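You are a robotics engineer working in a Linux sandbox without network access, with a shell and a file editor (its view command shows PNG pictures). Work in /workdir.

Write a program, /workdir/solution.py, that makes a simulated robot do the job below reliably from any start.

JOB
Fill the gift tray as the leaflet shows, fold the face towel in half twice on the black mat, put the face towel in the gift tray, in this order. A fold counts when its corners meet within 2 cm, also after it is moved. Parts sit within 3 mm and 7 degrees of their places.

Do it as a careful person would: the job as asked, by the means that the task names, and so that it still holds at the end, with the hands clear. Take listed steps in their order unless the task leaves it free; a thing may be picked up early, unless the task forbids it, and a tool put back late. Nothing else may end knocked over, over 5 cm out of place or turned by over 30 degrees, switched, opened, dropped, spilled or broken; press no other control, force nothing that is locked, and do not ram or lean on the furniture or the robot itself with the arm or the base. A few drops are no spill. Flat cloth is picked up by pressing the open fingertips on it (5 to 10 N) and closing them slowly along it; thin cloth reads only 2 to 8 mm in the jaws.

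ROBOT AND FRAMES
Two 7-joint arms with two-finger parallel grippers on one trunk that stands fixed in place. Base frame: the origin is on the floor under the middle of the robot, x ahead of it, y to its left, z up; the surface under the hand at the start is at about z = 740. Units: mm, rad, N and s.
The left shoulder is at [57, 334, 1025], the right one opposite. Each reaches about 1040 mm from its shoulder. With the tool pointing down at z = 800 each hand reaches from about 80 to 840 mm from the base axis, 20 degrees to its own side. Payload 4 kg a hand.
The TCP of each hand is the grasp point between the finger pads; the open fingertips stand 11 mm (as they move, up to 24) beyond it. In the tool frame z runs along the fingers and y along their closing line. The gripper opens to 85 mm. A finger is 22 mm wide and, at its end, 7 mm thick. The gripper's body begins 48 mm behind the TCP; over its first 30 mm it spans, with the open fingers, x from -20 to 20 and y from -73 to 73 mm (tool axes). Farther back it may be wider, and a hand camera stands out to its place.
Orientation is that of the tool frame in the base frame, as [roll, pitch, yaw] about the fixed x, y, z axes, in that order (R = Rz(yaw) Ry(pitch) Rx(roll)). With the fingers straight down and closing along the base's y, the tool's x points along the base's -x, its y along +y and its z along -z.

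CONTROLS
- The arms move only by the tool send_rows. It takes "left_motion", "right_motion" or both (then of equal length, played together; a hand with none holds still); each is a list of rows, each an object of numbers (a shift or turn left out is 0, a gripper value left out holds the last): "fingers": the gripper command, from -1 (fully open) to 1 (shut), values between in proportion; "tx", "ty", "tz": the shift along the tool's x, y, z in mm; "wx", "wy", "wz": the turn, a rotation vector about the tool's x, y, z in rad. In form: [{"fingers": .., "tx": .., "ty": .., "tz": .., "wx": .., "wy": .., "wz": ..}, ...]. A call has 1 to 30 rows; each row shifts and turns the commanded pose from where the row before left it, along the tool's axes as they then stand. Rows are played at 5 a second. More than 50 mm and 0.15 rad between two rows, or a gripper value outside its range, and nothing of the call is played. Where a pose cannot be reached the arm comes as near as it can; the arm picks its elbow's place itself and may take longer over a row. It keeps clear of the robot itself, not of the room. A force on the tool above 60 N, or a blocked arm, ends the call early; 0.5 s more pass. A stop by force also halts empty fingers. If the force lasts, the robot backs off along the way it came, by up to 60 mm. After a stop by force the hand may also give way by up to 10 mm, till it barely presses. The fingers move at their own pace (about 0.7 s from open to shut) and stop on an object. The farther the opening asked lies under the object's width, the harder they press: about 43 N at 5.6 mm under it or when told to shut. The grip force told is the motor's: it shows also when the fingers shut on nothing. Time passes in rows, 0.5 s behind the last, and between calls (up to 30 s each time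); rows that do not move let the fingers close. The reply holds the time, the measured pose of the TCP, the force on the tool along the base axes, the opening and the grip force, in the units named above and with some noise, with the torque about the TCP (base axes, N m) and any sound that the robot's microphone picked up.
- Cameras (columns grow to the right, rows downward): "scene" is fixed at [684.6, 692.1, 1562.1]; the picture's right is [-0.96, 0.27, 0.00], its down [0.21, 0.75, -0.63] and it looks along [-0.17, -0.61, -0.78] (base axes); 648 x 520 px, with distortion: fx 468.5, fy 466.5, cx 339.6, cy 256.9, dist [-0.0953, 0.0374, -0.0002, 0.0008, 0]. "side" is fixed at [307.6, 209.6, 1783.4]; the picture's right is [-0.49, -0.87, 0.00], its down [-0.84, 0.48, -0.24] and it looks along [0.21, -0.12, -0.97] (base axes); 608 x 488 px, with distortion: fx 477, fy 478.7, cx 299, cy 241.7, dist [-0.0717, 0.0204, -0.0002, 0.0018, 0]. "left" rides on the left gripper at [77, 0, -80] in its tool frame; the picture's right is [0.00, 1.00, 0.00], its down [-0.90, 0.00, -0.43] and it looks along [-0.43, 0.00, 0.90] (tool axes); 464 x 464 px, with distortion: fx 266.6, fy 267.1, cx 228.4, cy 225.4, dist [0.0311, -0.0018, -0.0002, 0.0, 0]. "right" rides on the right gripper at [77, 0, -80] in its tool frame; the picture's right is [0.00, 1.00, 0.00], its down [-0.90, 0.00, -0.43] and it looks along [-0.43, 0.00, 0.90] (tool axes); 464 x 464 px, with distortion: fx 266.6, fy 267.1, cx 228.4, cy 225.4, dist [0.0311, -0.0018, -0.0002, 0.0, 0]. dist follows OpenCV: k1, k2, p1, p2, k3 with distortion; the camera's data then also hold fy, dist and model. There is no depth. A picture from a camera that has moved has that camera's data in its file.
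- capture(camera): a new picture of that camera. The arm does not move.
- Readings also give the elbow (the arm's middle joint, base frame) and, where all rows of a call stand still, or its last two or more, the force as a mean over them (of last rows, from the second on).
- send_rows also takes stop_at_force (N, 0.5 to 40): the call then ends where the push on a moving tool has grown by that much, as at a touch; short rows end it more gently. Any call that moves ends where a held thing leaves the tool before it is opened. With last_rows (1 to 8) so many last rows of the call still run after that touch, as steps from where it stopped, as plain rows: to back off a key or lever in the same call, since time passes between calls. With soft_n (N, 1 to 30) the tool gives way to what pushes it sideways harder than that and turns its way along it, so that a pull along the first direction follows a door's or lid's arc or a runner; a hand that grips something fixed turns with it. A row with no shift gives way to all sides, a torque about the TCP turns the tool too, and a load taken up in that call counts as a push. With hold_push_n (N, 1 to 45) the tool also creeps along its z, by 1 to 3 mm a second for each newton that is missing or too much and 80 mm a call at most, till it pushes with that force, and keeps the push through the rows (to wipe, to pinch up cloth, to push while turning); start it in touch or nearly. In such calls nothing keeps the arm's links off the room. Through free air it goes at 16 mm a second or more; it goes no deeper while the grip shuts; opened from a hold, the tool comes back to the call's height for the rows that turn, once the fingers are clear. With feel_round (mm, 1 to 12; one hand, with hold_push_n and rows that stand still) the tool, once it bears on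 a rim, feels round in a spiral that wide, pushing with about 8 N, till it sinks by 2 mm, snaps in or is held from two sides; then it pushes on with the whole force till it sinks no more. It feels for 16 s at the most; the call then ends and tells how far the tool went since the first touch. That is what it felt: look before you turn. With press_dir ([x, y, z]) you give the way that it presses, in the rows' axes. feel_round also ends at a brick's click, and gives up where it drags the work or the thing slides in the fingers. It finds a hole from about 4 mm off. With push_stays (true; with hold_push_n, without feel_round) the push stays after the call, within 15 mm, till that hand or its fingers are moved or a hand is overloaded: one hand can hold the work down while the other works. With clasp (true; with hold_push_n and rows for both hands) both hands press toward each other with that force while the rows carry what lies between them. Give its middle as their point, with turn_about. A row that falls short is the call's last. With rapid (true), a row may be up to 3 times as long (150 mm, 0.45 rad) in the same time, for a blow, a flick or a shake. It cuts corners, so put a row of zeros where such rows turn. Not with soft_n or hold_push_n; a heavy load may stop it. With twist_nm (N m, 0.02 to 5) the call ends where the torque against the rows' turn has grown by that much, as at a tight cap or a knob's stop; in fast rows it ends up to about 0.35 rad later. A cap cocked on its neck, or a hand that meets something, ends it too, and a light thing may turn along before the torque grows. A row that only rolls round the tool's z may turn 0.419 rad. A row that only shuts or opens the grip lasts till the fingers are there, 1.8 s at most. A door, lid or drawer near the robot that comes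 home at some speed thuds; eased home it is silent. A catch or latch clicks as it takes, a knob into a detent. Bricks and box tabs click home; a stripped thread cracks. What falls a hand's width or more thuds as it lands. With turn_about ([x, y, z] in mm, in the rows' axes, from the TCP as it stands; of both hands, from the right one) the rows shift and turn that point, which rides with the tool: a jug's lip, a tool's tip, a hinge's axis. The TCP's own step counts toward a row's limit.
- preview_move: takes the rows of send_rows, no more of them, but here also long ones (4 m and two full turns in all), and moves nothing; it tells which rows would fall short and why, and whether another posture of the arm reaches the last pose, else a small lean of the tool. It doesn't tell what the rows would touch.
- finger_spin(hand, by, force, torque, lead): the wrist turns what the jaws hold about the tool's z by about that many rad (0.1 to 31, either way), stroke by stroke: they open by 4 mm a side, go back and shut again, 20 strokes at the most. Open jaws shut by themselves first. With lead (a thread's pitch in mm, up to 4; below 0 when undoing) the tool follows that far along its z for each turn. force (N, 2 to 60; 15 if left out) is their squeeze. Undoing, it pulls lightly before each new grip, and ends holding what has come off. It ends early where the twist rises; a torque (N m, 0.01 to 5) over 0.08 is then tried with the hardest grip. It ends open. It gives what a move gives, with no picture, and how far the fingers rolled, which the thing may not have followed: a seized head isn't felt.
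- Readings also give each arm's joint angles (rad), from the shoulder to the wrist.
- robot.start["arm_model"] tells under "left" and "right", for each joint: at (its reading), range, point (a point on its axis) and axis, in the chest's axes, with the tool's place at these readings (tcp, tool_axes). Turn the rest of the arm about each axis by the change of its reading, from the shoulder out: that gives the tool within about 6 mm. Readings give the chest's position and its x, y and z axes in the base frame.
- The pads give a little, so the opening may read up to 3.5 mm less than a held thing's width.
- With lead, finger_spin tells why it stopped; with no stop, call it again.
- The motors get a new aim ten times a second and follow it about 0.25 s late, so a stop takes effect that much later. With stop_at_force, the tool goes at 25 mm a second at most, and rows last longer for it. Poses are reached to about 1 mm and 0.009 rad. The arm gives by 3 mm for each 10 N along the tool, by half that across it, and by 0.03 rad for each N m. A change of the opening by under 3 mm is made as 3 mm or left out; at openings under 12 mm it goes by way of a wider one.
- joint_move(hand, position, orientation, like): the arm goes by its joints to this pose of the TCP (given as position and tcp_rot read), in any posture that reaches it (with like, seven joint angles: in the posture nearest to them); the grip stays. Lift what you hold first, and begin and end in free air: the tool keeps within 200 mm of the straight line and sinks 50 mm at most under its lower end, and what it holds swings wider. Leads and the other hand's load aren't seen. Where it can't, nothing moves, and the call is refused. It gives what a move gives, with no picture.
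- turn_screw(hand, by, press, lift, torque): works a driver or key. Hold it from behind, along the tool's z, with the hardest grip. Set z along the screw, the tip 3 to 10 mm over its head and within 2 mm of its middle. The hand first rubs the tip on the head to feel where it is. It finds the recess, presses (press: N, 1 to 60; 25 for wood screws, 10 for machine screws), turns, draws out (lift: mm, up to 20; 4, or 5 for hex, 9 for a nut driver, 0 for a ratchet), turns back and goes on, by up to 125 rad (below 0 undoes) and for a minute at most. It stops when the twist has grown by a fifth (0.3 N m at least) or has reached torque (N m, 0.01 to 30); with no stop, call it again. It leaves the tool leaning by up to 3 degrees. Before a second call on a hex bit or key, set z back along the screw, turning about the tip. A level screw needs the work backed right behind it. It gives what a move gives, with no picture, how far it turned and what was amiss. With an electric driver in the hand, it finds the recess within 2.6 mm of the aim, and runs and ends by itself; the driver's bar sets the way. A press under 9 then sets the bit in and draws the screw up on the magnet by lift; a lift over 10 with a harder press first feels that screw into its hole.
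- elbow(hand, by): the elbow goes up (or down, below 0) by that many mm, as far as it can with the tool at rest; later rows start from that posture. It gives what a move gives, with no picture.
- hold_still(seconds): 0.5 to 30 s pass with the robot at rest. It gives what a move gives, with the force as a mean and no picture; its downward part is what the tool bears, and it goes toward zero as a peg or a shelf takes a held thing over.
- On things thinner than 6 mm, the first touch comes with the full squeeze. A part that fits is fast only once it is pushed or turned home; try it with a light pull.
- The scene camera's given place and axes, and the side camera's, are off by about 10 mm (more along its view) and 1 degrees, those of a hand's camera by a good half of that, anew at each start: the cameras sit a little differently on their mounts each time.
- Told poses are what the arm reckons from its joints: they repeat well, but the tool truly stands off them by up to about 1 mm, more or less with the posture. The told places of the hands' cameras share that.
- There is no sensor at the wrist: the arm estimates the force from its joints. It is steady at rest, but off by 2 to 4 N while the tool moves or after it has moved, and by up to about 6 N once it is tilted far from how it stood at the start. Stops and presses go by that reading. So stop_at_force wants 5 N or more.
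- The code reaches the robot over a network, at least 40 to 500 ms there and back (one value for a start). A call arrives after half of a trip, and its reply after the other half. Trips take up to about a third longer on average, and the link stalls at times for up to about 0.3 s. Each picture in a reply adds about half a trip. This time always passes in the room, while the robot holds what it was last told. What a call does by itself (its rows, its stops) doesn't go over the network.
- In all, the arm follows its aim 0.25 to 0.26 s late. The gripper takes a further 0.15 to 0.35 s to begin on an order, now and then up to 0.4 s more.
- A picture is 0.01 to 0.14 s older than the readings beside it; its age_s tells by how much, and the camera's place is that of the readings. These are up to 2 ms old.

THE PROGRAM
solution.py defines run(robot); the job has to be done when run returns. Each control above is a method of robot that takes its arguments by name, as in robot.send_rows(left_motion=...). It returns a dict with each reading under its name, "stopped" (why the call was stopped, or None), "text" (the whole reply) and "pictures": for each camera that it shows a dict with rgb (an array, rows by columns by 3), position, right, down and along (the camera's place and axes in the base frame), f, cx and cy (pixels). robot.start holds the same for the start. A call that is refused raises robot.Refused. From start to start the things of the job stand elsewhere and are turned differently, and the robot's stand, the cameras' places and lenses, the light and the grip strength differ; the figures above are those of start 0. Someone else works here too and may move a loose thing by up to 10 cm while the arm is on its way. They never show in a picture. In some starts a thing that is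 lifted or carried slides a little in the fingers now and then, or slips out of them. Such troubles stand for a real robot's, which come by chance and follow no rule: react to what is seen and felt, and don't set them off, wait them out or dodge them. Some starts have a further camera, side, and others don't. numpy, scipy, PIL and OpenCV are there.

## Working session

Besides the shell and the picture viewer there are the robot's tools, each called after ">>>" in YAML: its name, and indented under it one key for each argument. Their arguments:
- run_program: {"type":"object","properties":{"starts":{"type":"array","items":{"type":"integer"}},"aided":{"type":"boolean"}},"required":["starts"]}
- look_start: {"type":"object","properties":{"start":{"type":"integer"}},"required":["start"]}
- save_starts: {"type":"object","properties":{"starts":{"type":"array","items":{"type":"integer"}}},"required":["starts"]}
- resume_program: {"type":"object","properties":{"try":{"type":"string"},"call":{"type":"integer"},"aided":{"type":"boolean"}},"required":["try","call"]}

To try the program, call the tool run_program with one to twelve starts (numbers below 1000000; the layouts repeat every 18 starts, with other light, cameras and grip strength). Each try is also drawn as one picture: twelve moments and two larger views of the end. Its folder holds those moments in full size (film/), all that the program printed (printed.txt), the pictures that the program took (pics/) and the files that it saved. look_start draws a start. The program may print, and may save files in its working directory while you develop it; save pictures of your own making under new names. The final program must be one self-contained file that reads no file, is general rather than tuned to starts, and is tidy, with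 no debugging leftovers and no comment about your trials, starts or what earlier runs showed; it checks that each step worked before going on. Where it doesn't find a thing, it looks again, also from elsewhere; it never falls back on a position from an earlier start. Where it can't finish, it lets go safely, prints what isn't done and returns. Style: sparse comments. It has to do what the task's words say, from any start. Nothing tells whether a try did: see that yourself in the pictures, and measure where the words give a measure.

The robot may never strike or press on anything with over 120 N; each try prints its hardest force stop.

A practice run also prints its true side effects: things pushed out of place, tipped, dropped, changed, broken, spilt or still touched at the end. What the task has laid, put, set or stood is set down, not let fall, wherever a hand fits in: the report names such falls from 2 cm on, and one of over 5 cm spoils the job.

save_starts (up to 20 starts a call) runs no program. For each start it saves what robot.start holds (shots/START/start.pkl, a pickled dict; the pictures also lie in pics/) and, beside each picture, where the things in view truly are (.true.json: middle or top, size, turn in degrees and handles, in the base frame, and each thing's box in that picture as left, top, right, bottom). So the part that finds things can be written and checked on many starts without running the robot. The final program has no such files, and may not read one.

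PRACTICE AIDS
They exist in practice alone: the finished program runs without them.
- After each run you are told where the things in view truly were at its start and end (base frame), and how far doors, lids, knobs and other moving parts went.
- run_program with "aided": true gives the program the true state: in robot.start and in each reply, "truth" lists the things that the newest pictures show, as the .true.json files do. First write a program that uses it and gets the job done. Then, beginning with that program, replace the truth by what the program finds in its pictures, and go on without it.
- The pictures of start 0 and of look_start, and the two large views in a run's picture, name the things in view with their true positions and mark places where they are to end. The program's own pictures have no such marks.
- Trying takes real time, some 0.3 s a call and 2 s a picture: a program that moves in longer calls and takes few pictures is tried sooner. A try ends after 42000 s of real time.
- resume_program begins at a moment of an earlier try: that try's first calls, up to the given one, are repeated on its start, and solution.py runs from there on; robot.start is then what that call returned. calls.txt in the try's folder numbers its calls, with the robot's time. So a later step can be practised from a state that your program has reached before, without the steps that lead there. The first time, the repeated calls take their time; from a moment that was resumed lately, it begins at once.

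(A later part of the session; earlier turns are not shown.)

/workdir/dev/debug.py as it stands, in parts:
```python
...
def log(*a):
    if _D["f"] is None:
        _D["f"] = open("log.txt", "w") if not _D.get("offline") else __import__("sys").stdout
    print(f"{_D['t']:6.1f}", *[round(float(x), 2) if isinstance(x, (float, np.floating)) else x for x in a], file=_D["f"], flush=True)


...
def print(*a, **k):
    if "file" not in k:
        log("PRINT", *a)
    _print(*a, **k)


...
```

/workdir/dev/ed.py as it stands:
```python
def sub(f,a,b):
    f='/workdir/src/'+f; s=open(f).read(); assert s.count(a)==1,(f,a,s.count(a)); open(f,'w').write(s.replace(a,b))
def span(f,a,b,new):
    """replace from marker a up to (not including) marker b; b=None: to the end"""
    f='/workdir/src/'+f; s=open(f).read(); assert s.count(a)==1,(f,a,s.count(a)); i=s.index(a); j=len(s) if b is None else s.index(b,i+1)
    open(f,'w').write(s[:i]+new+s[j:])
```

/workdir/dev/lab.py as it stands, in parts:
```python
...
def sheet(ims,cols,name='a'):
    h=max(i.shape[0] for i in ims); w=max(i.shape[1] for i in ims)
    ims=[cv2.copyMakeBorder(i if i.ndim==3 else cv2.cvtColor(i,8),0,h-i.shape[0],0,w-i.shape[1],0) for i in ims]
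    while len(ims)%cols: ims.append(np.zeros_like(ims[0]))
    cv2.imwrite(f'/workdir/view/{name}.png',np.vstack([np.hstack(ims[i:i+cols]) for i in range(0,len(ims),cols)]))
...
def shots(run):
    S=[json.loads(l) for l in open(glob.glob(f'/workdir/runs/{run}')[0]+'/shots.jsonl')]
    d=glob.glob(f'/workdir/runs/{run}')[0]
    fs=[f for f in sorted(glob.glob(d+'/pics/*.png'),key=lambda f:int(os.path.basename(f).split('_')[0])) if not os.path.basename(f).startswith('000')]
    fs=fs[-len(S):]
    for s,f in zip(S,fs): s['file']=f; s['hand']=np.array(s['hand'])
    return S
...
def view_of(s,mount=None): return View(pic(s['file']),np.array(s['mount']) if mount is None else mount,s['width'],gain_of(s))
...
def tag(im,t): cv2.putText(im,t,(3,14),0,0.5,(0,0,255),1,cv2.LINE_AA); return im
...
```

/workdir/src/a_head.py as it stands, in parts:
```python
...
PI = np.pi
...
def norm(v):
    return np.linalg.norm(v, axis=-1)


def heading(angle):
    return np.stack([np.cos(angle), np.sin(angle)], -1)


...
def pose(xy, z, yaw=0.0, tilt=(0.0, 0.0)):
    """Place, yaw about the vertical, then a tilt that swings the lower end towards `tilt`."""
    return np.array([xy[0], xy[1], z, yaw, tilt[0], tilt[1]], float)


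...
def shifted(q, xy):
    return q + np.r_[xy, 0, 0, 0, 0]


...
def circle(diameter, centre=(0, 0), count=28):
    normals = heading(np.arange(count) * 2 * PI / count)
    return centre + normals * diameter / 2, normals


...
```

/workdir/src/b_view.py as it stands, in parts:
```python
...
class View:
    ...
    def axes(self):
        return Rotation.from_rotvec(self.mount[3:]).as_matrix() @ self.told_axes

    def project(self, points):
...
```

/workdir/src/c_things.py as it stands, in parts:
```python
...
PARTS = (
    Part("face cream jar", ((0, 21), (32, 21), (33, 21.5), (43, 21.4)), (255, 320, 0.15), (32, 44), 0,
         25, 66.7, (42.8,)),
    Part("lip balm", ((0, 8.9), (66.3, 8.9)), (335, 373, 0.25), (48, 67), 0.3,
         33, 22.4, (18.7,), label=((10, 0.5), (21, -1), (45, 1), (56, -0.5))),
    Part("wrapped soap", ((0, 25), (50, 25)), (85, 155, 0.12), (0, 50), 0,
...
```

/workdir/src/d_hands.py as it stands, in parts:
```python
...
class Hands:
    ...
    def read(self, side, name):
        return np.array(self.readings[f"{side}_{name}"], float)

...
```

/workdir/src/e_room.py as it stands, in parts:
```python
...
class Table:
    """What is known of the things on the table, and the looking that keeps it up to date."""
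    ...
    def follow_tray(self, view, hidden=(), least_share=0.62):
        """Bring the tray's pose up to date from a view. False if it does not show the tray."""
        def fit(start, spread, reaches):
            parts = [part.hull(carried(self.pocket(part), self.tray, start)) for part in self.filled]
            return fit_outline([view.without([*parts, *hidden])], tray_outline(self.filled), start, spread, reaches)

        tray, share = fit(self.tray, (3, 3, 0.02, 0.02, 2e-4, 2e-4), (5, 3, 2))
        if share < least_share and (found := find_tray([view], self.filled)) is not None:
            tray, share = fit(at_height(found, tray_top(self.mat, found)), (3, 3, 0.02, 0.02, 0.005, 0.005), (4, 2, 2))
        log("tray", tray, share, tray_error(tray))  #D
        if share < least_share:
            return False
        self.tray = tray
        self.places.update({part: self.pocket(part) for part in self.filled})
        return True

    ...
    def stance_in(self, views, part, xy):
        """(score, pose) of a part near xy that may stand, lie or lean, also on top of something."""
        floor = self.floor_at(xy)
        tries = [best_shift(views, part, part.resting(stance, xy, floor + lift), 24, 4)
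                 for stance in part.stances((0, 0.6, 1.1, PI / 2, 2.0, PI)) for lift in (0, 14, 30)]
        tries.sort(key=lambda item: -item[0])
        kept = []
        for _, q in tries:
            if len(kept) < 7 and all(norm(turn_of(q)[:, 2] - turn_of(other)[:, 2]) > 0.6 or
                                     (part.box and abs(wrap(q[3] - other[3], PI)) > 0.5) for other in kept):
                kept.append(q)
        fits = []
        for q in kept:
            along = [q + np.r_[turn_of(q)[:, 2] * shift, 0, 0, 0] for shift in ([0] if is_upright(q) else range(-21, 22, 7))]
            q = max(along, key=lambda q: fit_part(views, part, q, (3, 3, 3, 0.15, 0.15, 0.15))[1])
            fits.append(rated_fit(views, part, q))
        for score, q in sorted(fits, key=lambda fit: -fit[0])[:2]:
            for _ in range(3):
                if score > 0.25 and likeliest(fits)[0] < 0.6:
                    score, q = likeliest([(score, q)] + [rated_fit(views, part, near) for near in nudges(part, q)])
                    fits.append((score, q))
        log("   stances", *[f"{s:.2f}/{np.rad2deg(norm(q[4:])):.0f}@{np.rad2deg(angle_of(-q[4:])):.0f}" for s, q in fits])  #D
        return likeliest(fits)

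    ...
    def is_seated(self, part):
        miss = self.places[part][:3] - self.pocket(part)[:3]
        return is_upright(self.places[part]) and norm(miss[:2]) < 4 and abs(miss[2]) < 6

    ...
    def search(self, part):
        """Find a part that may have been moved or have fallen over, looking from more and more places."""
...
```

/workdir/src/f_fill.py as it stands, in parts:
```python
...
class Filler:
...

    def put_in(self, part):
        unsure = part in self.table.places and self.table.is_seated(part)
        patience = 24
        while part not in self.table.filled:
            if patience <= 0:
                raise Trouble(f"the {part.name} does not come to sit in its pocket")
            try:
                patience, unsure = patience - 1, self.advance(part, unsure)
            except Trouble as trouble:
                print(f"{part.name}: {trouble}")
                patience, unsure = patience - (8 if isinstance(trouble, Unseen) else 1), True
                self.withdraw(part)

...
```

```bash
cd /workdir && cat > /tmp/e4.py <<'E'
exec(open('/workdir/dev/ed.py').read())
sub('f_fill.py','''        for _ in range(3):
            for part in PARTS:
                self.put_in(part)
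''','''        for unsure in (False, True, True):
            for part in PARTS:
                self.put_in(part, unsure)
''')
sub('f_fill.py','''    def put_in(self, part):
        unsure = part in self.table.places and self.table.is_seated(part)
''','''    def put_in(self, part, unsure):
''')
sub('e_room.py','''        if share < least_share and (found''','''        for shift in 4.5 * heading(np.arange(6) * PI / 3) if share < 0.72 else []:
            other = fit(shifted(self.tray, shift), (3, 3, 0.02, 0.02, 2e-4, 2e-4), (3, 2, 2))
            if other[1] > share + 0.04:
                tray, share = other
        if share < least_share and (found''')
E
python /tmp/e4.py; cat > dev/t_ft.py <<'E'
exec(open('/workdir/dev/lab.py').read())
import re
_l=log; log=lambda *a:0
out=[]
for run in sorted(glob.glob('/workdir/runs/038*')):
    run=run.split('/')[-1]; S=shots(run); prev=None; n=0
    for l in open(f'/workdir/runs/{run}/log.txt'):
        if ' sits ' in l and n<5 and float(l.split()[2])>0.35: n+=1
        m=re.match(r'\s*([\d.]+) tray \[([^\]]*)\] (\S+) err \[([^\]]*)\]',l)
        if not m or float(m[1])>2500: continue
        q=np.array(m[2].split(),float); e=np.array(m[4].split(),float)
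        if prev is not None and float(m[3])<0.72:
            s=[s for s in S if s['side']=='right' and s['t']<=float(m[1])+0.01][-1]
            table=Table(None); table.tray=prev; table.filled=list(PARTS[:n]); table.mat=pose((500,500),742)
            table.follow_tray(view_of(s),least_share=0)
            out.append((norm(e[:2]),norm(table.tray[:2]-q[:2]+e[:2])))
        prev=q
out=np.array(out); print(len(out),out.mean(0)); print(out[(out.max(1)>2.5)].round(1).tolist())
E
python dev/t_ft.py; cat > dev/car.py <<'E'
import re,glob,sys,numpy as np
tri=lambda l:np.array([list(map(int,m.split())) for m in re.findall(r'\((-?\d+ -?\d+ -?\d+)\)',l)],float)
f2=lambda a:' '.join('%3d,%3d,%2d'%tuple(p) for p in a)
for f in sorted(glob.glob(f'/workdir/runs/{sys.argv[1]}_*/log.txt')):
    s=f.split('start')[-1].split('/')[0]; laid=None; tray=None
    for l in open(f):
        if re.match(r'\s*[\d.]+ tray ',l): tray=np.array(re.search(r'\[([^\]]*)\]',l)[1].split(),float)
        if ' PACKET ' in l and laid is None: mat=tri(l)
        elif '   lifted' in l: var='/'.join(str(int(x)) for x in eval(l[l.index('{'):]).values())
        elif '   laid' in l:
            a=tri(l); left=np.array([np.cos(tray[3]),np.sin(tray[3])]); R=np.array([[left[1],-left[0]],left]); a[:,:2]=a[:,:2]@R.T; laid=a; c0=np.array(re.findall(r'\[([^\]]*)\]',l)[-1].split(),float)
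        elif '   pressed' in l: hand=np.array(re.search(r'\[([^\]]*)\]',l)[1].split(),float)
        elif ' PACKET ' in l:
            c1=np.array(re.findall(r'\[([^\]]*)\]',l)[-1].split(),float); z0=tray[2]-25
            rel=lambda c,a: np.vstack([[0,0,0],a])+np.r_[R@(c-hand[:3])[:2],c[2]-z0]
            print(s,'%6s'%l.split()[0],var,' '.join('%3d,%3d'%tuple(p[:2]) for p in mat),'|',f2(rel(c0,laid)),'|',f2(rel(c1,tri(l))),'='+l.split()[-1]); laid=None
E
python dev/car.py 038
```

```text
79 [2.42 2.01]
[[0.7, 3.1], [11.0, 4.0], [1.0, 5.3], [1.0, 5.5], [3.6, 2.6], [3.7, 2.2], [4.0, 2.2], [3.7, 2.3], [3.8, 2.3], [3.6, 8.1], [1.9, 6.4], [6.3, 1.5], [6.4, 1.7], [0.1, 17.8], [2.8, 2.8], [3.0, 3.2], [3.3, 3.4], [16.2, 2.5], [4.6, 1.4], [4.5, 1.4], [16.8, 1.5], [4.4, 11.8], [4.7, 2.0], [4.3, 1.6], [4.2, 1.9], [4.8, 2.0], [4.5, 4.5], [4.6, 1.5], [8.4, 1.7], [1.3, 4.5]]
54 1117.9 38/73/10   5,-10  -5, -7  -2, -6 | -32, -4,13 -28, -6,13 -36,-12,22 -34, -2,47 | -34, -9, 9 -33,-41, 9 -41,-41,22 -30,-44,23 =35
54 2358.8 38/73/10   4,-11  -5,-10  -1, -4 | -27,-17,17 -29, -3,28 -36,-10,32 -26,  1,68 | -39,-43, 4 -30,-52, 8 -42,-49,12 -35,-47,23 =13
55  909.5 31/73/10  -7,  1   2, -7  -3,  6 | -25, -1,25 -28, -1,33 -20, -3,30 -17,  3,64 | -25,-53, 3 -32,-39,11 -23,-47, 9 -22,-37,36 =16
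55 1605.7 38/81/10   4, -9   1,-10   4, -3 | -35,  0,20 -31, -3,26 -36, -6,32 -23,  9,80 | -41,-53, 4 -37,-56, 9 -35,-60,13 -31,-53,27 =10
55 2137.3 38/73/10   9, -7   4, -9   6, -5 | -30,-13,19 -25,  0,28 -32,-11,35 -29,  6,68 | -22,-38, 5 -29,-27, 9 -35,-46,18 -34,-46,36 =20
56 1065.8 38/81/10   1,-10  -1,-10   3, -3 | -34, -5,15 -30, -9,19 -36, -8,30 -22, -2,76 | -42,-48, 3 -38,-56, 8 -38,-54,15 -31,-54,22 =12
56 1601.0 38/73/10   2, -9   0,-10   4, -1 | -37, -9,15 -33, -6,25 -35,-12,34 -26, 10,67 | -42,-37, 5 -37,-44, 6 -40,-48,13 -33,-53,31 =18
56 2228.4 31/73/10  10,-11   1, -8   2, -7 | -26, -8,12 -19, -3,36 -21, -6,47 -17,  5,71 | -38,-36, 3 -23,-53, 4 -27,-53,12 -26,-55,22 =23
57 1282.1 38/73/10   5, -6  -5, -6  -4,  4 | -32,-10,17 -30, -9,28 -34,-12,44 -28,  7,66 | -32,-45, 4 -25,-52, 7 -33,-50,17 -29,-49,23 =10
57 2203.1 31/73/10  -3,  1   6, -6 -11,  6 | -20, -2,17 -23,  0,27 -14, -4,26 -22,  1,60 | -24,-43, 4 -26,-38,11 -18,-48, 9 -28,-36,24 =16
59  746.7 38/81/10   0, -9   5,-11   5, -4 | -38, -8,21 -37,-10,26 -34,-10,33 -20, -3,74 | -43,-54, 4 -44,-51,10 -33,-61,12 -25,-62,22 =22
59 1178.2 38/73/10   0, -8  -7, -8  -4, -3 | -29,-11,15 -28,-12,26 -38,-15,36 -25,  5,69 | -35,-42, 2 -35,-50, 6 -43,-47,13 -32,-47,22 =12
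59 1959.6 31/73/10   2, -7  -2,-12  -6,  0 | -17,-12,11 -21, -1,28 -26,-10,36 -18, -1,63 | -12,-26, 2 -22,-34, 8 -29,-43,14 -25,-36,32 =24
60 1099.0 38/73/10   4, -7  -1, -9  -3,  0 | -35, -8,21 -26, -8,32 -30, -6,40 -22,  5,70 | -35,-44, 1 -30,-52, 6 -30,-49,14 -25,-48,24 =11
60 1457.8 31/73/10  -1, -1   0, -7  -2, 11 | -27, -9,16 -30, -6,25 -29, -9,31 -17,  2,60 | -33,-55, 1 -34,-44, 9 -32,-48,14 -23,-36,34 =21
60 2316.1 38/81/10   2, -6  -1, -9  -2,  3 | -38, -3,24 -33, -3,31 -32, -7,38 -23,  0,73 | -39,-58, 1 -30,-64, 7 -31,-63,13 -31,-49,22 =15
61  964.2 31/73/10   5, -6   0,-10  -1,  3 | -26, -4,20 -20, -2,29 -24, -4,37 -29, 10,64 | -31,-35, 5 -25,-41, 8 -29,-42,15 -31,-39,30 =8
61 1382.3 38/81/10   3,-11  -1,-12   3, -2 | -36, -2,16 -31, -2,23 -32,-11,28 -22, 16,74 | -46,-50, 3 -37,-54, 9 -40,-50,13 -38,-47,25 =9
61 2010.4 38/73/10   0, -5  -6,-12  -6, -2 | -28, -4,20 -27, -4,27 -31, -5,34 -30,  8,68 | -30,-52, 3 -27,-56, 8 -31,-52,14 -33,-48,23 =10
62 1117.8 38/81/10   3, -7   3, -6   2,  9 | -36,-11,25 -32,  0,27 -36, -9,36 -35,  9,66 | -42,-62, 4 -40,-61,10 -38,-60,16 -40,-40,30 =22
62 1722.1 38/73/10   4,-10   2,-13   3, -4 | -35,-15,16 -28, -7,29 -31, -7,37 -27, -1,67 | -39,-49, 3 -31,-57, 8 -33,-54,15 -30,-54,20 =12
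62 2296.7 31/73/10   3, -3   1, -6  -5,  6 | -24, -2,21 -22, -2,29 -23, -4,35 -24, 12,64 | -23,-44, 3 -22,-49, 8 -25,-47,14 -30,-40,24 =13
63 1076.8 38/73/10  -4, -6   1,-10  -4,  3 | -32,-16,18 -35,-13,29 -32,-14,36 -24,  8,67 | -43,-45, 3 -46,-34,11 -38,-46,12 -30,-40,24 =17
63 1524.9 31/73/10   8, -9   5, -8   1, -4 | -32, -3,19 -23, -4,23 -28, -4,32 -16, -3,67 | -32,-46, 3 -18,-54, 6 -22,-52,12 -16,-54,31 =18
63 1956.7 38/81/10   1, -1   7,-10   0,  4 | -39,-11,23 -36,-12,32 -27,-13,34 -25,  7,70 | -46,-51, 3 -43,-56,10 -34,-61,15 -34,-45,21 =16
64 1162.6 31/73/10  -2, -8 -10,-15 -11, -4 | -21, -4,20 -22, -2,29 -28, -4,37 -19,  2,68 | -20,-43, 4 -17,-52, 5 -26,-50,10 -16,-48,30 =10
64 1675.3 38/81/10  -4, -4 -11, -7 -14,  8 | -26, -4,21 -28, -2,29 -33, -7,34 -30,  7,69 | -26,-52, 3 -25,-59, 8 -32,-60,13 -33,-44,21 =17
64 2197.3 38/73/10   0, -9  -6,-11  -4, -4 | -30,-14,19 -24, -9,33 -30, -8,41 -23,  0,71 | -32,-51, 3 -27,-57, 8 -32,-55,15 -26,-54,21 =8
65  778.2 38/81/10   2,-10  -5, -7  -2, -3 | -24,-15,23 -25, -4,21 -37, -7,31 -35, 10,76 | -32,-37, 3 -36,-43, 3 -40,-49,11 -41,-52,29 =18
65 1245.1 38/73/10   5,-11  -2,-10  -2, -7 | -33, -1,16 -28, -4,18 -33, -5,26 -30, -1,67 | -40,-46, 3 -31,-53, 7 -36,-50,14 -36,-50,27 =11
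65 1705.5 31/73/10  -1, -4  -7, -6  -9,  8 | -21,  0,19 -22, -1,25 -26, -8,35 -28, 11,60 | -23,-48, 3 -25,-53, 8 -32,-49,13 -37,-36,21 =20
```

```bash
cd /workdir; cat dev/x_c3.py | head -70
```

```text
import os as _os
RUN = int(_os.path.basename(_os.getcwd()).split("_")[0]) if "start" in _os.getcwd() else 0


def seen(cloth, tag, watcher="left"):
    cloth.hands.look(watcher)
    q = cloth.hands.pose("right")
    log(tag, q[:3], q[4:], cloth.hands.width("right"), cloth.hands.read("right", "ft_force"), layers())


def order_now():
    c = np.array(_D["truth"]["face towel"]["own_corners"])
    i = int(c[:, 2].argmin())
    _D["order"] = [i, i ^ 1, i ^ 2, i ^ 3]


def jaw_path(q, inward, widths, tilts, anchor=1.0):
    sense = np.sign(turn_of(q)[:2, 1] @ inward)
    poses = [q + np.r_[0, 0, 0, 0, (t - tilts[0]) * inward] for t in tilts]
    tips = [to_base(p, (0, anchor * sense * w / 2, -tip_length(w))) for p, w in zip(poses, widths)]
    lows = [min(to_base(p, (0, -sense * (w / 2 + 7), -tip_length(w)))[2], to_base(p, (0, sense * w / 2, -tip_length(w)))[2] - 10) for p, w in zip(poses, widths)]
    return [p + np.r_[(tips[0] - tip)[:2], lows[0] - low, 0, 0, 0] for p, tip, low in zip(poses, tips, lows)][1:]


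def v1(cloth, corner, back, left, line=36, inner=52, opening=60, tilt=0.28, tilt1=0.28, push=7, anchor=1.0, lay=0.05, end=62):
    hands = cloth.hands
    pinch = Pinch(corner + line * back + (inner - opening / 2) * left, -back, opening, 4, tilt * left)
    q = cloth.pinch_pose("right", pinch)[1]
    hands.travel({"right": raised(q, 48)}, 880, {"right": opening})
    hands.move({"right": raised(q, -20)}, step=4, stop_at_force=5)
    hands.play({"right": [hands.pose("right")] * 5}, hold_push_n=push)
    ws = np.linspace(opening, 10, 11)
    ts = tilt + (tilt1 - tilt) * np.linspace(0, 1, 11) ** 1.5
    for a, b in ((0, 7), (7, 10)):
        path = jaw_path(hands.pose("right"), left, ws[a:b + 1], ts[a:b + 1], anchor)
        more = 4 * (b == 10)
        hands.play({"right": path + path[-1:] * more}, {"right": np.r_[ws[a + 1:b + 1], [5, 0, 0, 0][:more]]}, hold_push_n=push)
        seen(cloth, "closing")
    cloth.trail["right"] = 0
    start, eye = hands.pose("right"), hands.pose("left")
    cloth.move({"right": raised(start, 24)}, 10)
    over = lambda x, z, t=0.28: pose(start[:2] + x * left, 774 + z, start[3], t * left)
    cloth.move({"right": [over(95 * (1 - np.cos(a)), 136 * np.sin(a)) for a in (0.4, 0.8, 1.2)] + [over(110, 260)]}, 20)
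    hands.move({"left": [shifted(eye, (-40, 0)), eye + [-40, 110, 220, 0, 0, 0]]}, slack=80)
    seen(cloth, "hanging")
    hands.move({"left": [shifted(eye, (-40, 0)), eye]}, slack=80)
    way = ((110, 260, 0.2), (134, 158, 0.2), (95, 124, 0.2), (52, 82, max(lay, 0.2)), (14, 40, lay), (0, 18, lay))
    cloth.move({"right": [over(*stop) for stop in way]}, 14)
    cloth.move({"right": over(0, -12, lay)}, 4, stop_at_force=5)
    hands.play({"right": [hands.pose("right")] * 7}, hold_push_n=7)
    seen(cloth, "laid")
    del cloth.trail["right"]
    ws, ts = np.linspace(hands.width("right"), end, 17), np.linspace(lay, 0.05, 17)
    for a, b in ((0, 7), (7, 16)):
        hands.play({"right": jaw_path(hands.pose("right"), left, ws[a:b + 1], ts[a:b + 1])}, {"right": ws[a + 1:b + 1]}, hold_push_n=6)
        if a: seen(cloth, "opening")
    hands.move({"right": raised(hands.pose("right"), 32)}, step=8)
    seen(cloth, "released")


def run(robot):
    hands, table = restored(robot)
    cloth = Cloth(table)
    place = hands.pose("left")[:2] + (12, 80)
    for test in TESTS[RUN % len(TESTS)]:
        packet = cloth.overview(place + (40, 0), 1010, 758, "right")
        if "order" not in _D:
            order_now()
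        place = packet.centre
```

```bash
cd /workdir && sed -i 's/if other\[1\] > share + 0.04:/if other[1] > max(share + 0.04, 0.68):/' src/e_room.py; cat > dev/t_close.py <<'E'
exec(open('/workdir/dev/lab.py').read())
import re
def closes(runs='038'):
    for f in sorted(glob.glob(f'/workdir/runs/{runs}_*/log.txt')):
        run=f.split('/')[-2]; S=None; got=[]
        for l in open(f):
            if ' CLOSE ' in l:
                S=S or shots(run); t=float(l.split()[0]); got.append([s for s in S if s['t']<=t+0.01 and s['side']=='right'][-1])
            elif ' PACKET ' in l and got:
                t=float(l.split()[0]); got.append([s for s in S if s['t']<=t+0.01 and s['side']=='right'][-1])
                yield run,t,got,np.array([list(map(int,m.split())) for m in re.findall(r'\((-?\d+ -?\d+ -?\d+)\)',l)]),int(l.split()[-1]); got=[]
if __name__=='__main__':
    ims=[]; size=int(os.environ.get('SZ',230)); ks=list(map(int,sys.argv[2]))
    C=sorted(closes(sys.argv[1]),key=lambda c:-c[4])
    if len(sys.argv)>3: C=[C[int(i)] for i in sys.argv[3:]]
    for run,t,got,rel,mx in C:
      for k in ks:
        s=got[k]; v=view_of(s); P=np.array(s['truth']['face towel']['own_corners']); c=P.mean(0)
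        uv=v.project(c); n=110*v.lens[0,0]/((c-v.eye)@v.axes[2]); f=size/n
        M=np.array([[-f,0,size/2+f*uv[0]],[0,-f,size*(0.65 if k==0 else 0.5)+f*uv[1]]])
        im=cv2.warpAffine(cv2.imread(s['file']),M,(size,size),flags=cv2.INTER_CUBIC)
        for p in v.project(P): cv2.circle(im,tuple(np.round(M@np.r_[p,1]).astype(int)),1,(255,0,0),-1)
        ims.append(tag(im,f"{run[-2:]} {t:.0f} ={mx}"))
    sheet(ims,int(os.environ.get('COLS',8)))
E
python dev/t_close.py 038 0
```

```text
(no output)
```

View /workdir/view/a.png

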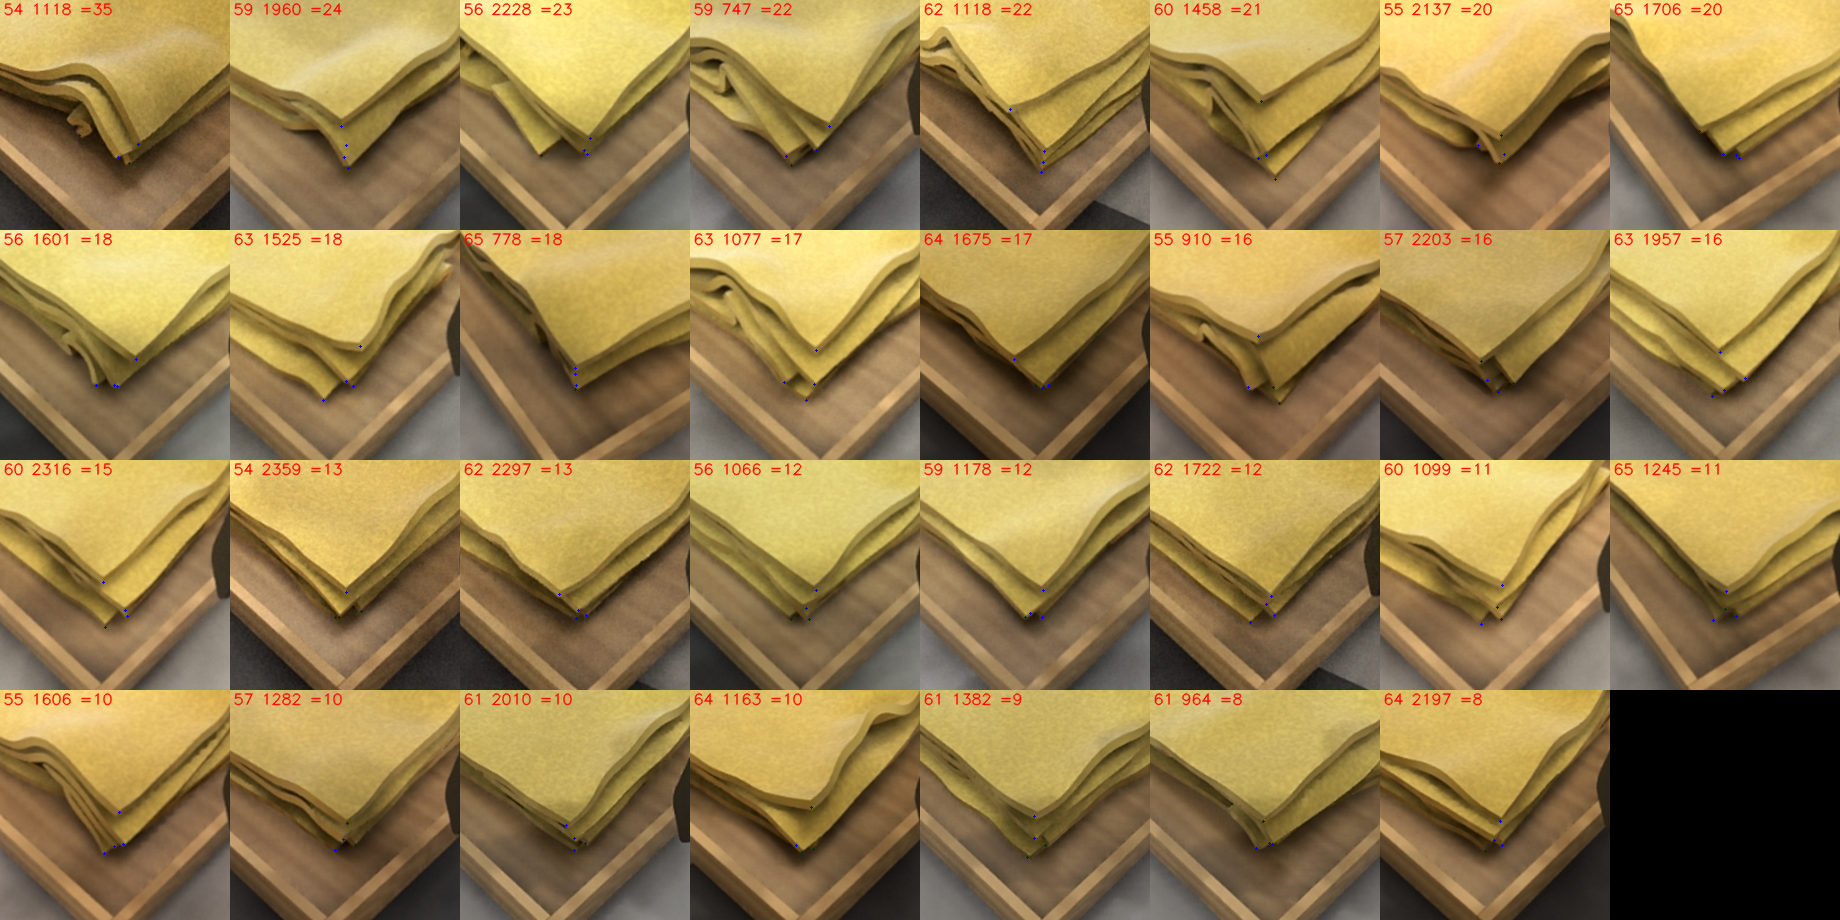

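```bash
cd /workdir && wc -l src/*.py && cat dev/mk.sh && cat src/a_head.py src/b_view.py
```

```text
   161 src/a_head.py
   207 src/b_view.py
   277 src/c_things.py
   183 src/d_hands.py
   285 src/e_room.py
   323 src/f_fill.py
   109 src/g_cloth.py
   349 src/h_towel.py
   189 src/i_fold.py
    17 src/z_run.py
  2100 total
#!/bin/bash
# mk.sh [extra files]: development build;  mk.sh final: clean build
cd /workdir
if [ "$1" = final ]; then cat src/*.py | grep -v '#D$' > solution.py; else cat src/*.py dev/debug.py "$@" > solution.py; fi
python -m py_compile solution.py && rm -rf __pycache__
"""Fill the gift tray, fold the face towel twice on the mat and lay it in the tray.

Lengths are in mm and angles in rad, in the base frame unless a comment says otherwise.
"""
from contextlib import suppress
from copy import copy
from dataclasses import dataclass, replace
from itertools import permutations, product

import cv2
import numpy as np
from scipy.ndimage import gaussian_filter1d, maximum_filter1d
from scipy.optimize import least_squares
from scipy.spatial.transform import Rotation

PI = np.pi
SIDES = ("left", "right")
SIGN = {"left": 1, "right": -1}
OTHER = {"left": "right", "right": "left"}

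TABLE_Z = 740.0
MAT_Z = 742.0
MAT_SIZE = (340.0, 430.0)
HIGH_Z = 1060.0     # a hand is clear of everything on the table
OVER_Z = 915.0      # a hand is clear of everything in the work area

# Tray frame: origin in the middle of its top, x towards the pockets.
TRAY_SIZE = (305.5, 192.0)
TRAY_HEIGHT = 30.0
BAY_X, BAY_SIZE = -31.8, (230.0, 181.7)
BAY_DEPTH = 25.0
POCKET_X, POCKET_DEPTH = 117.8, 17.5


class Trouble(Exception):
    """A step that could not be done."""


class Slip(Trouble):
    """The held thing has left the fingers."""


class Unseen(Trouble):
    """A thing is not in the picture."""


def insist(action, *arguments):
    for _ in range(2):
        with suppress(Trouble):
            return action(*arguments)
    return action(*arguments)


def likeliest(options):
    return max(options, key=lambda option: option[0])


def cheapest(options):
    return min(options, key=lambda option: option[0], default=(np.inf, None))


# ---------------------------------------------------------------- geometry

def unit(v):
    v = np.asarray(v, float)
    return v / (np.linalg.norm(v, axis=-1, keepdims=True) + 1e-12)


def norm(v):
    return np.linalg.norm(v, axis=-1)


def heading(angle):
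    return np.stack([np.cos(angle), np.sin(angle)], -1)


def angle_of(v):
    return np.arctan2(v[..., 1], v[..., 0])


def across(v):
    return np.stack([-v[..., 1], v[..., 0]], -1)


def wrap(angle, period=2 * PI):
    return (angle + period / 2) % period - period / 2


def pose(xy, z, yaw=0.0, tilt=(0.0, 0.0)):
    """Place, yaw about the vertical, then a tilt that swings the lower end towards `tilt`."""
    return np.array([xy[0], xy[1], z, yaw, tilt[0], tilt[1]], float)


def turn_of(q):
    return (Rotation.from_rotvec([q[5], -q[4], 0]) * Rotation.from_rotvec([0, 0, q[3]])).as_matrix()


def pose_of(place, turn, near_yaw=0.0):
    tilt = -unit(turn[:2, 2]) * np.arccos(np.clip(turn[2, 2], -1, 1))
    x_axis = Rotation.from_rotvec([-tilt[1], tilt[0], 0]).apply(turn[:, 0])
    return np.r_[place, near_yaw + wrap(angle_of(x_axis) - near_yaw), tilt]


def to_base(q, points):
    return np.asarray(points, float) @ turn_of(q).T + q[:3]


def to_local(q, points):
    return (np.asarray(points, float) - q[:3]) @ turn_of(q)


def carried(q, hand, new_hand):
    """The pose of a held thing after the hand has moved."""
    turn = turn_of(new_hand) @ turn_of(hand).T
    return pose_of(new_hand[:3] + turn @ (q[:3] - hand[:3]), turn @ turn_of(q))


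def raised(q, by):
    return q + [0, 0, by, 0, 0, 0]


def shifted(q, xy):
    return q + np.r_[xy, 0, 0, 0, 0]


def at_height(q, z):
    return raised(q, z - q[2])


def flat(xy, z=0.0):
    xy = np.asarray(xy, float)
    return np.concatenate([xy, np.broadcast_to(z, xy.shape[:-1])[..., None]], -1)


def rectangle(size, centre=(0, 0), step=6.0, inset=3.0):
    """Points along a rectangle's sides, with their outward normals."""
    points, normals = [], []
    for axis, side in product((0, 1), (1, -1)):
        half = size[1 - axis] / 2 - inset
        normal = np.eye(2)[axis] * side
        along = np.linspace(-half, half, max(3, int(2 * half / step)))
        points.append(centre + normal * size[axis] / 2 + np.outer(along, across(normal)))
        normals.append(np.tile(normal, (len(along), 1)))
    return np.vstack(points), np.vstack(normals)


def circle(diameter, centre=(0, 0), count=28):
    normals = heading(np.arange(count) * 2 * PI / count)
    return centre + normals * diameter / 2, normals


def is_apart(xy, others):
    return all(norm(xy - other) > 18 for other in others)


def box_gap(q, size, xy):
    """Distance of points outside a level rectangle; below 0 inside."""
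    ahead = heading(q[3])
    offset = np.asarray(xy, float) - q[:2]
    over = np.abs(np.stack([offset @ ahead, offset @ across(ahead)], -1)) - np.divide(size, 2)
    return norm(np.maximum(over, 0)) + np.minimum(over.max(-1), 0)


# ---------------------------------------------------------------- pictures

def band(x, low, high, soft):
    return np.clip(np.minimum(x - low, high - x) / soft + 0.5, 0, 1)


def sample(image, uv):
    uv = np.asarray(uv, np.float32)
    grid = uv if uv.ndim == 3 else uv.reshape(1, -1, 2)
    found = cv2.remap(image, grid, None, cv2.INTER_LINEAR, borderMode=cv2.BORDER_CONSTANT)
    return found.reshape(uv.shape[:-1] + image.shape[2:])


class View:
    """A hand camera's picture. `mount` is that camera's shift and turn from its told place."""

    def __init__(self, picture, mount, opening, gain=1.0):
        self.mount = mount
        self.told_eye = np.array(picture["position"], float)
        self.told_axes = np.array([picture["right"], picture["down"], picture["along"]], float)
        self.lens = np.array([[picture["f"], 0, picture["cx"]],
                              [0, picture.get("fy", picture["f"]), picture["cy"]], [0, 0, 1.0]])
        self.dist = np.array(picture.get("dist", np.zeros(5)), float)
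        self.rgb = cv2.GaussianBlur((picture["rgb"] / 255 * gain).astype(np.float32), (0, 0), 0.6)
        self.clear = self.past_fingers(self.rgb.shape[:2], opening)
        self.hue, self.sat, self.val = cv2.split(cv2.cvtColor(self.rgb, cv2.COLOR_RGB2HSV))
        self.tints = {}

    def past_fingers(self, shape, opening):
        """1 where the gripper does not block the view."""
        inner = opening / 250
        finger = np.array([[inner - 0.05, 0.2], [inner, 0.13], [inner + 0.16, 0.13], [inner + 0.45, 0.4],
                           [2, 0.4], [2, 2], [0, 2], [0, 0.66], [inner - 0.05, 0.66], [inner - 0.02, 0.45],
                           [inner - 0.05, 0.33]])
        clear = np.zeros(shape, np.float32)
        clear[2:-2, 2:-2] = 1
        for side in (1, -1):
            corners = finger * [side, 1] * np.diag(self.lens)[:2] + self.lens[:2, 2]
            cv2.fillPoly(clear, [corners.astype(np.int32)], 0)
        return clear

    @property
    def eye(self):
        return self.told_eye + self.mount[:3] @ self.told_axes

    @property
    def axes(self):
        return Rotation.from_rotvec(self.mount[3:]).as_matrix() @ self.told_axes

    def project(self, points):
        seen = (np.asarray(points, float) - self.eye) @ self.axes.T
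        x, y = np.moveaxis(np.clip(seen[..., :2] / np.maximum(seen[..., 2:], 1e-3), -1.6, 1.6), -1, 0)
        k1, k2, p1, p2, k3 = self.dist
        r2 = x * x + y * y
        gain = 1 + r2 * (k1 + r2 * (k2 + r2 * k3))
        bent = np.stack([x * gain + 2 * p1 * x * y + p2 * (r2 + 2 * x * x),
                         y * gain + 2 * p2 * x * y + p1 * (r2 + 2 * y * y)], -1)
        return bent * np.diag(self.lens)[:2] + self.lens[:2, 2]

    def on_plane(self, uv, z):
        ideal = cv2.undistortPoints(np.asarray(uv, float).reshape(-1, 1, 2), self.lens, self.dist)[:, 0]
        rays = flat(ideal, 1.0) @ self.axes
        return self.eye + rays * (z - self.eye[2]) / np.minimum(rays[:, 2:], -0.05)

    def sees(self, points):
        return sample(self.clear, self.project(points)) > 0.99

    def without(self, bodies):
        """This view with what lies behind the hulls of some point sets left out."""
        view = copy(self)
        view.clear = self.clear.copy()
        for points in bodies:
            hull = cv2.convexHull(np.round(self.project(points)).astype(np.int32))
            cv2.fillConvexPoly(view.clear, hull, 0)
            cv2.polylines(view.clear, [hull], True, 0, 3)
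        return view

    def tint(self, low, high, sat, val=0.12):
        """0 to 1: how well each pixel lies in a range of hues, in degrees."""
        key = (low, high, sat, val)
        if key not in self.tints:
            hue = (self.hue - low + 30) % 360 - 30
            self.tints[key] = band(hue, 0, high - low, 4) * band(self.sat, sat, 9, 0.1) * band(self.val, val, 9, 0.06)
        return self.tints[key]


class Grid:
    """A plan of the table."""

    def __init__(self, low, high, cell):
        self.low, self.cell = np.array(low, float), cell
        xs, ys = (np.arange(a, b, cell) for a, b in zip(low, high))
        self.xy = np.stack(np.meshgrid(xs, ys), -1)

    def plan(self, views, image_of, z):
        """Mean of the views' images on the plane at z, and where any of them sees it."""
        total = count = 0
        for view in views:
            uv = view.project(flat(self.xy, z))
            seen = sample(view.clear, uv) > 0.99
            total, count = total + sample(image_of(view), uv) * seen, count + seen
        return (total / np.maximum(count, 1)).astype(np.float32), count > 0

    def cells(self, xy):
        return (np.asarray(xy, float) - self.low) / self.cell


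def white_balance(view):
    """The gains for red, green and blue that make the table's grey neutral."""
    points = flat(Grid((200, -380), (750, 380), 6).xy.reshape(-1, 2), TABLE_Z)
    pixels = sample(view.rgb, view.project(points))[view.sees(points)]
    gain = np.ones(3)
    for limit in (0.36, 0.16, 0.1):
        tinted = pixels * gain
        grey = pixels[(np.ptp(tinted, axis=1) < limit * tinted.max(1)) & (pixels.max(1) < 0.97)]
        if len(grey) > 200:
            grey = grey[grey.max(1) > 0.6 * np.percentile(grey.max(1), 90)]
            gain = np.median(grey.mean(1, keepdims=True) / grey, axis=0)
    return gain


def find_rectangle(grid, likeness, size, yaws):
    """Best (score, place, yaw) of a rectangle that is like the thing inside and unlike it round about."""
    span = np.arange(-(n := int(np.hypot(*size) / 2 / grid.cell) + 6), n + 1) * grid.cell
    offsets = np.stack(np.meshgrid(span, span), -1)
    best = (-np.inf, None, None)
    for yaw in yaws:
        gap = box_gap(pose((0, 0), 0, yaw), size, offsets)
        inside, rim, ring = gap < 0, (gap < 0) & (gap > -25), (gap > 3) & (gap < 25)
        kernel = (inside / inside.sum() + rim / rim.sum() - ring / ring.sum()) / 3
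        score = cv2.filter2D(likeness, -1, kernel.astype(np.float32), borderType=cv2.BORDER_CONSTANT)
        at = np.unravel_index(score.argmax(), score.shape)
        if score[at] > best[0]:
            best = (float(score[at]), grid.xy[at], yaw)
    return best


def find_edges(view, image, points, tangents, outward, reach):
    """Where `image` rises most in the outward direction near each outline point.

    Returns the places in the picture, the normals there and the strength of each edge.
    """
    uv = view.project(points)
    normal = unit(across(view.project(points + tangents) - uv))
    normal *= np.sign(np.sum(normal * (view.project(points + outward) - uv), 1))[:, None]
    steps = np.arange(-reach - 1.5, reach + 1.6, 0.5)
    line = uv[:, None] + normal[:, None] * steps[:, None]
    profile = sum(sample(image, line + side * across(normal)[:, None]) for side in (-1, 0, 1)) / 3
    rise = profile[:, 4:] - profile[:, :-4]
    rise = norm(rise) if rise.ndim == 3 else rise
    index = np.argmax(rise[:, 1:-1] * (1 - 0.4 * (steps[3:-3] / reach) ** 2), 1) + 1
    before, peak, after = (rise[np.arange(len(uv)), index + k] for k in (-1, 0, 1))
    shift = np.clip((after - before) / np.maximum(2 * (2 * peak - before - after), 1e-6), -1, 1)
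    usable = (sample(view.clear, line).min(1) > 0.99) & (peak >= np.maximum(before, after))
    return uv + normal * (steps[index + 2] + shift / 2)[:, None], normal, peak * usable


def fit_outline(views, outline, start, spread, reaches, mount_spread=None):
    """Move a thing's pose until its outline lies on the pictures' edges.

    outline(view, pose) yields (image, points, tangents, outward), the vectors in the thing's frame.
    With mount_spread the camera's mount is fitted too. Returns the pose and the share of the
    visible outline that lies on an edge.
    """
    mount = views[0].mount
    free = 6 if mount_spread is None else 12
    prior = np.r_[start, mount][:free]
    scale = np.r_[spread, () if mount_spread is None else mount_spread]
    state, visible = np.zeros(free), 0

    def apply(x):
        values = prior + x * scale
        if free > 6:
            mount[:] = values[6:]
        return values[:6]

    def misses(x):
        q = apply(x)
        return np.concatenate([np.sum((view.project(to_base(q, points)) - edge) * normal, 1)
                               for view, points, edge, normal, _ in matches])

    for reach in reaches:
        q, matches, visible = apply(state), [], 0
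        turn = turn_of(q)
        for view in views:
            for image, points, tangents, outward in outline(view, q):
                if not len(points):
                    continue
                placed = to_base(q, points)
                edge, normal, strength = find_edges(view, image, placed, tangents @ turn.T,
                                                    outward @ turn.T, reach)
                found = strength > 0.025
                visible += view.sees(placed).sum()
                matches.append((view, points[found], edge[found], normal[found], strength[found]))
        if sum(len(match[1]) for match in matches) < 12:
            return apply(np.zeros(free)), 0.0
        weight = np.sqrt(np.minimum(np.concatenate([match[4] for match in matches]) / 0.1, 1))
        soft = reach / 4

        def cost(x):
            miss = misses(x) / soft
            return np.r_[weight * soft * np.sign(miss) * np.sqrt(np.log1p(miss ** 2)), x * 0.7]

        state = least_squares(cost, state, method="lm", max_nfev=8 * free).x
    return apply(state), float(np.sum(np.abs(misses(state)) < 1.2) / max(visible, 1))
```

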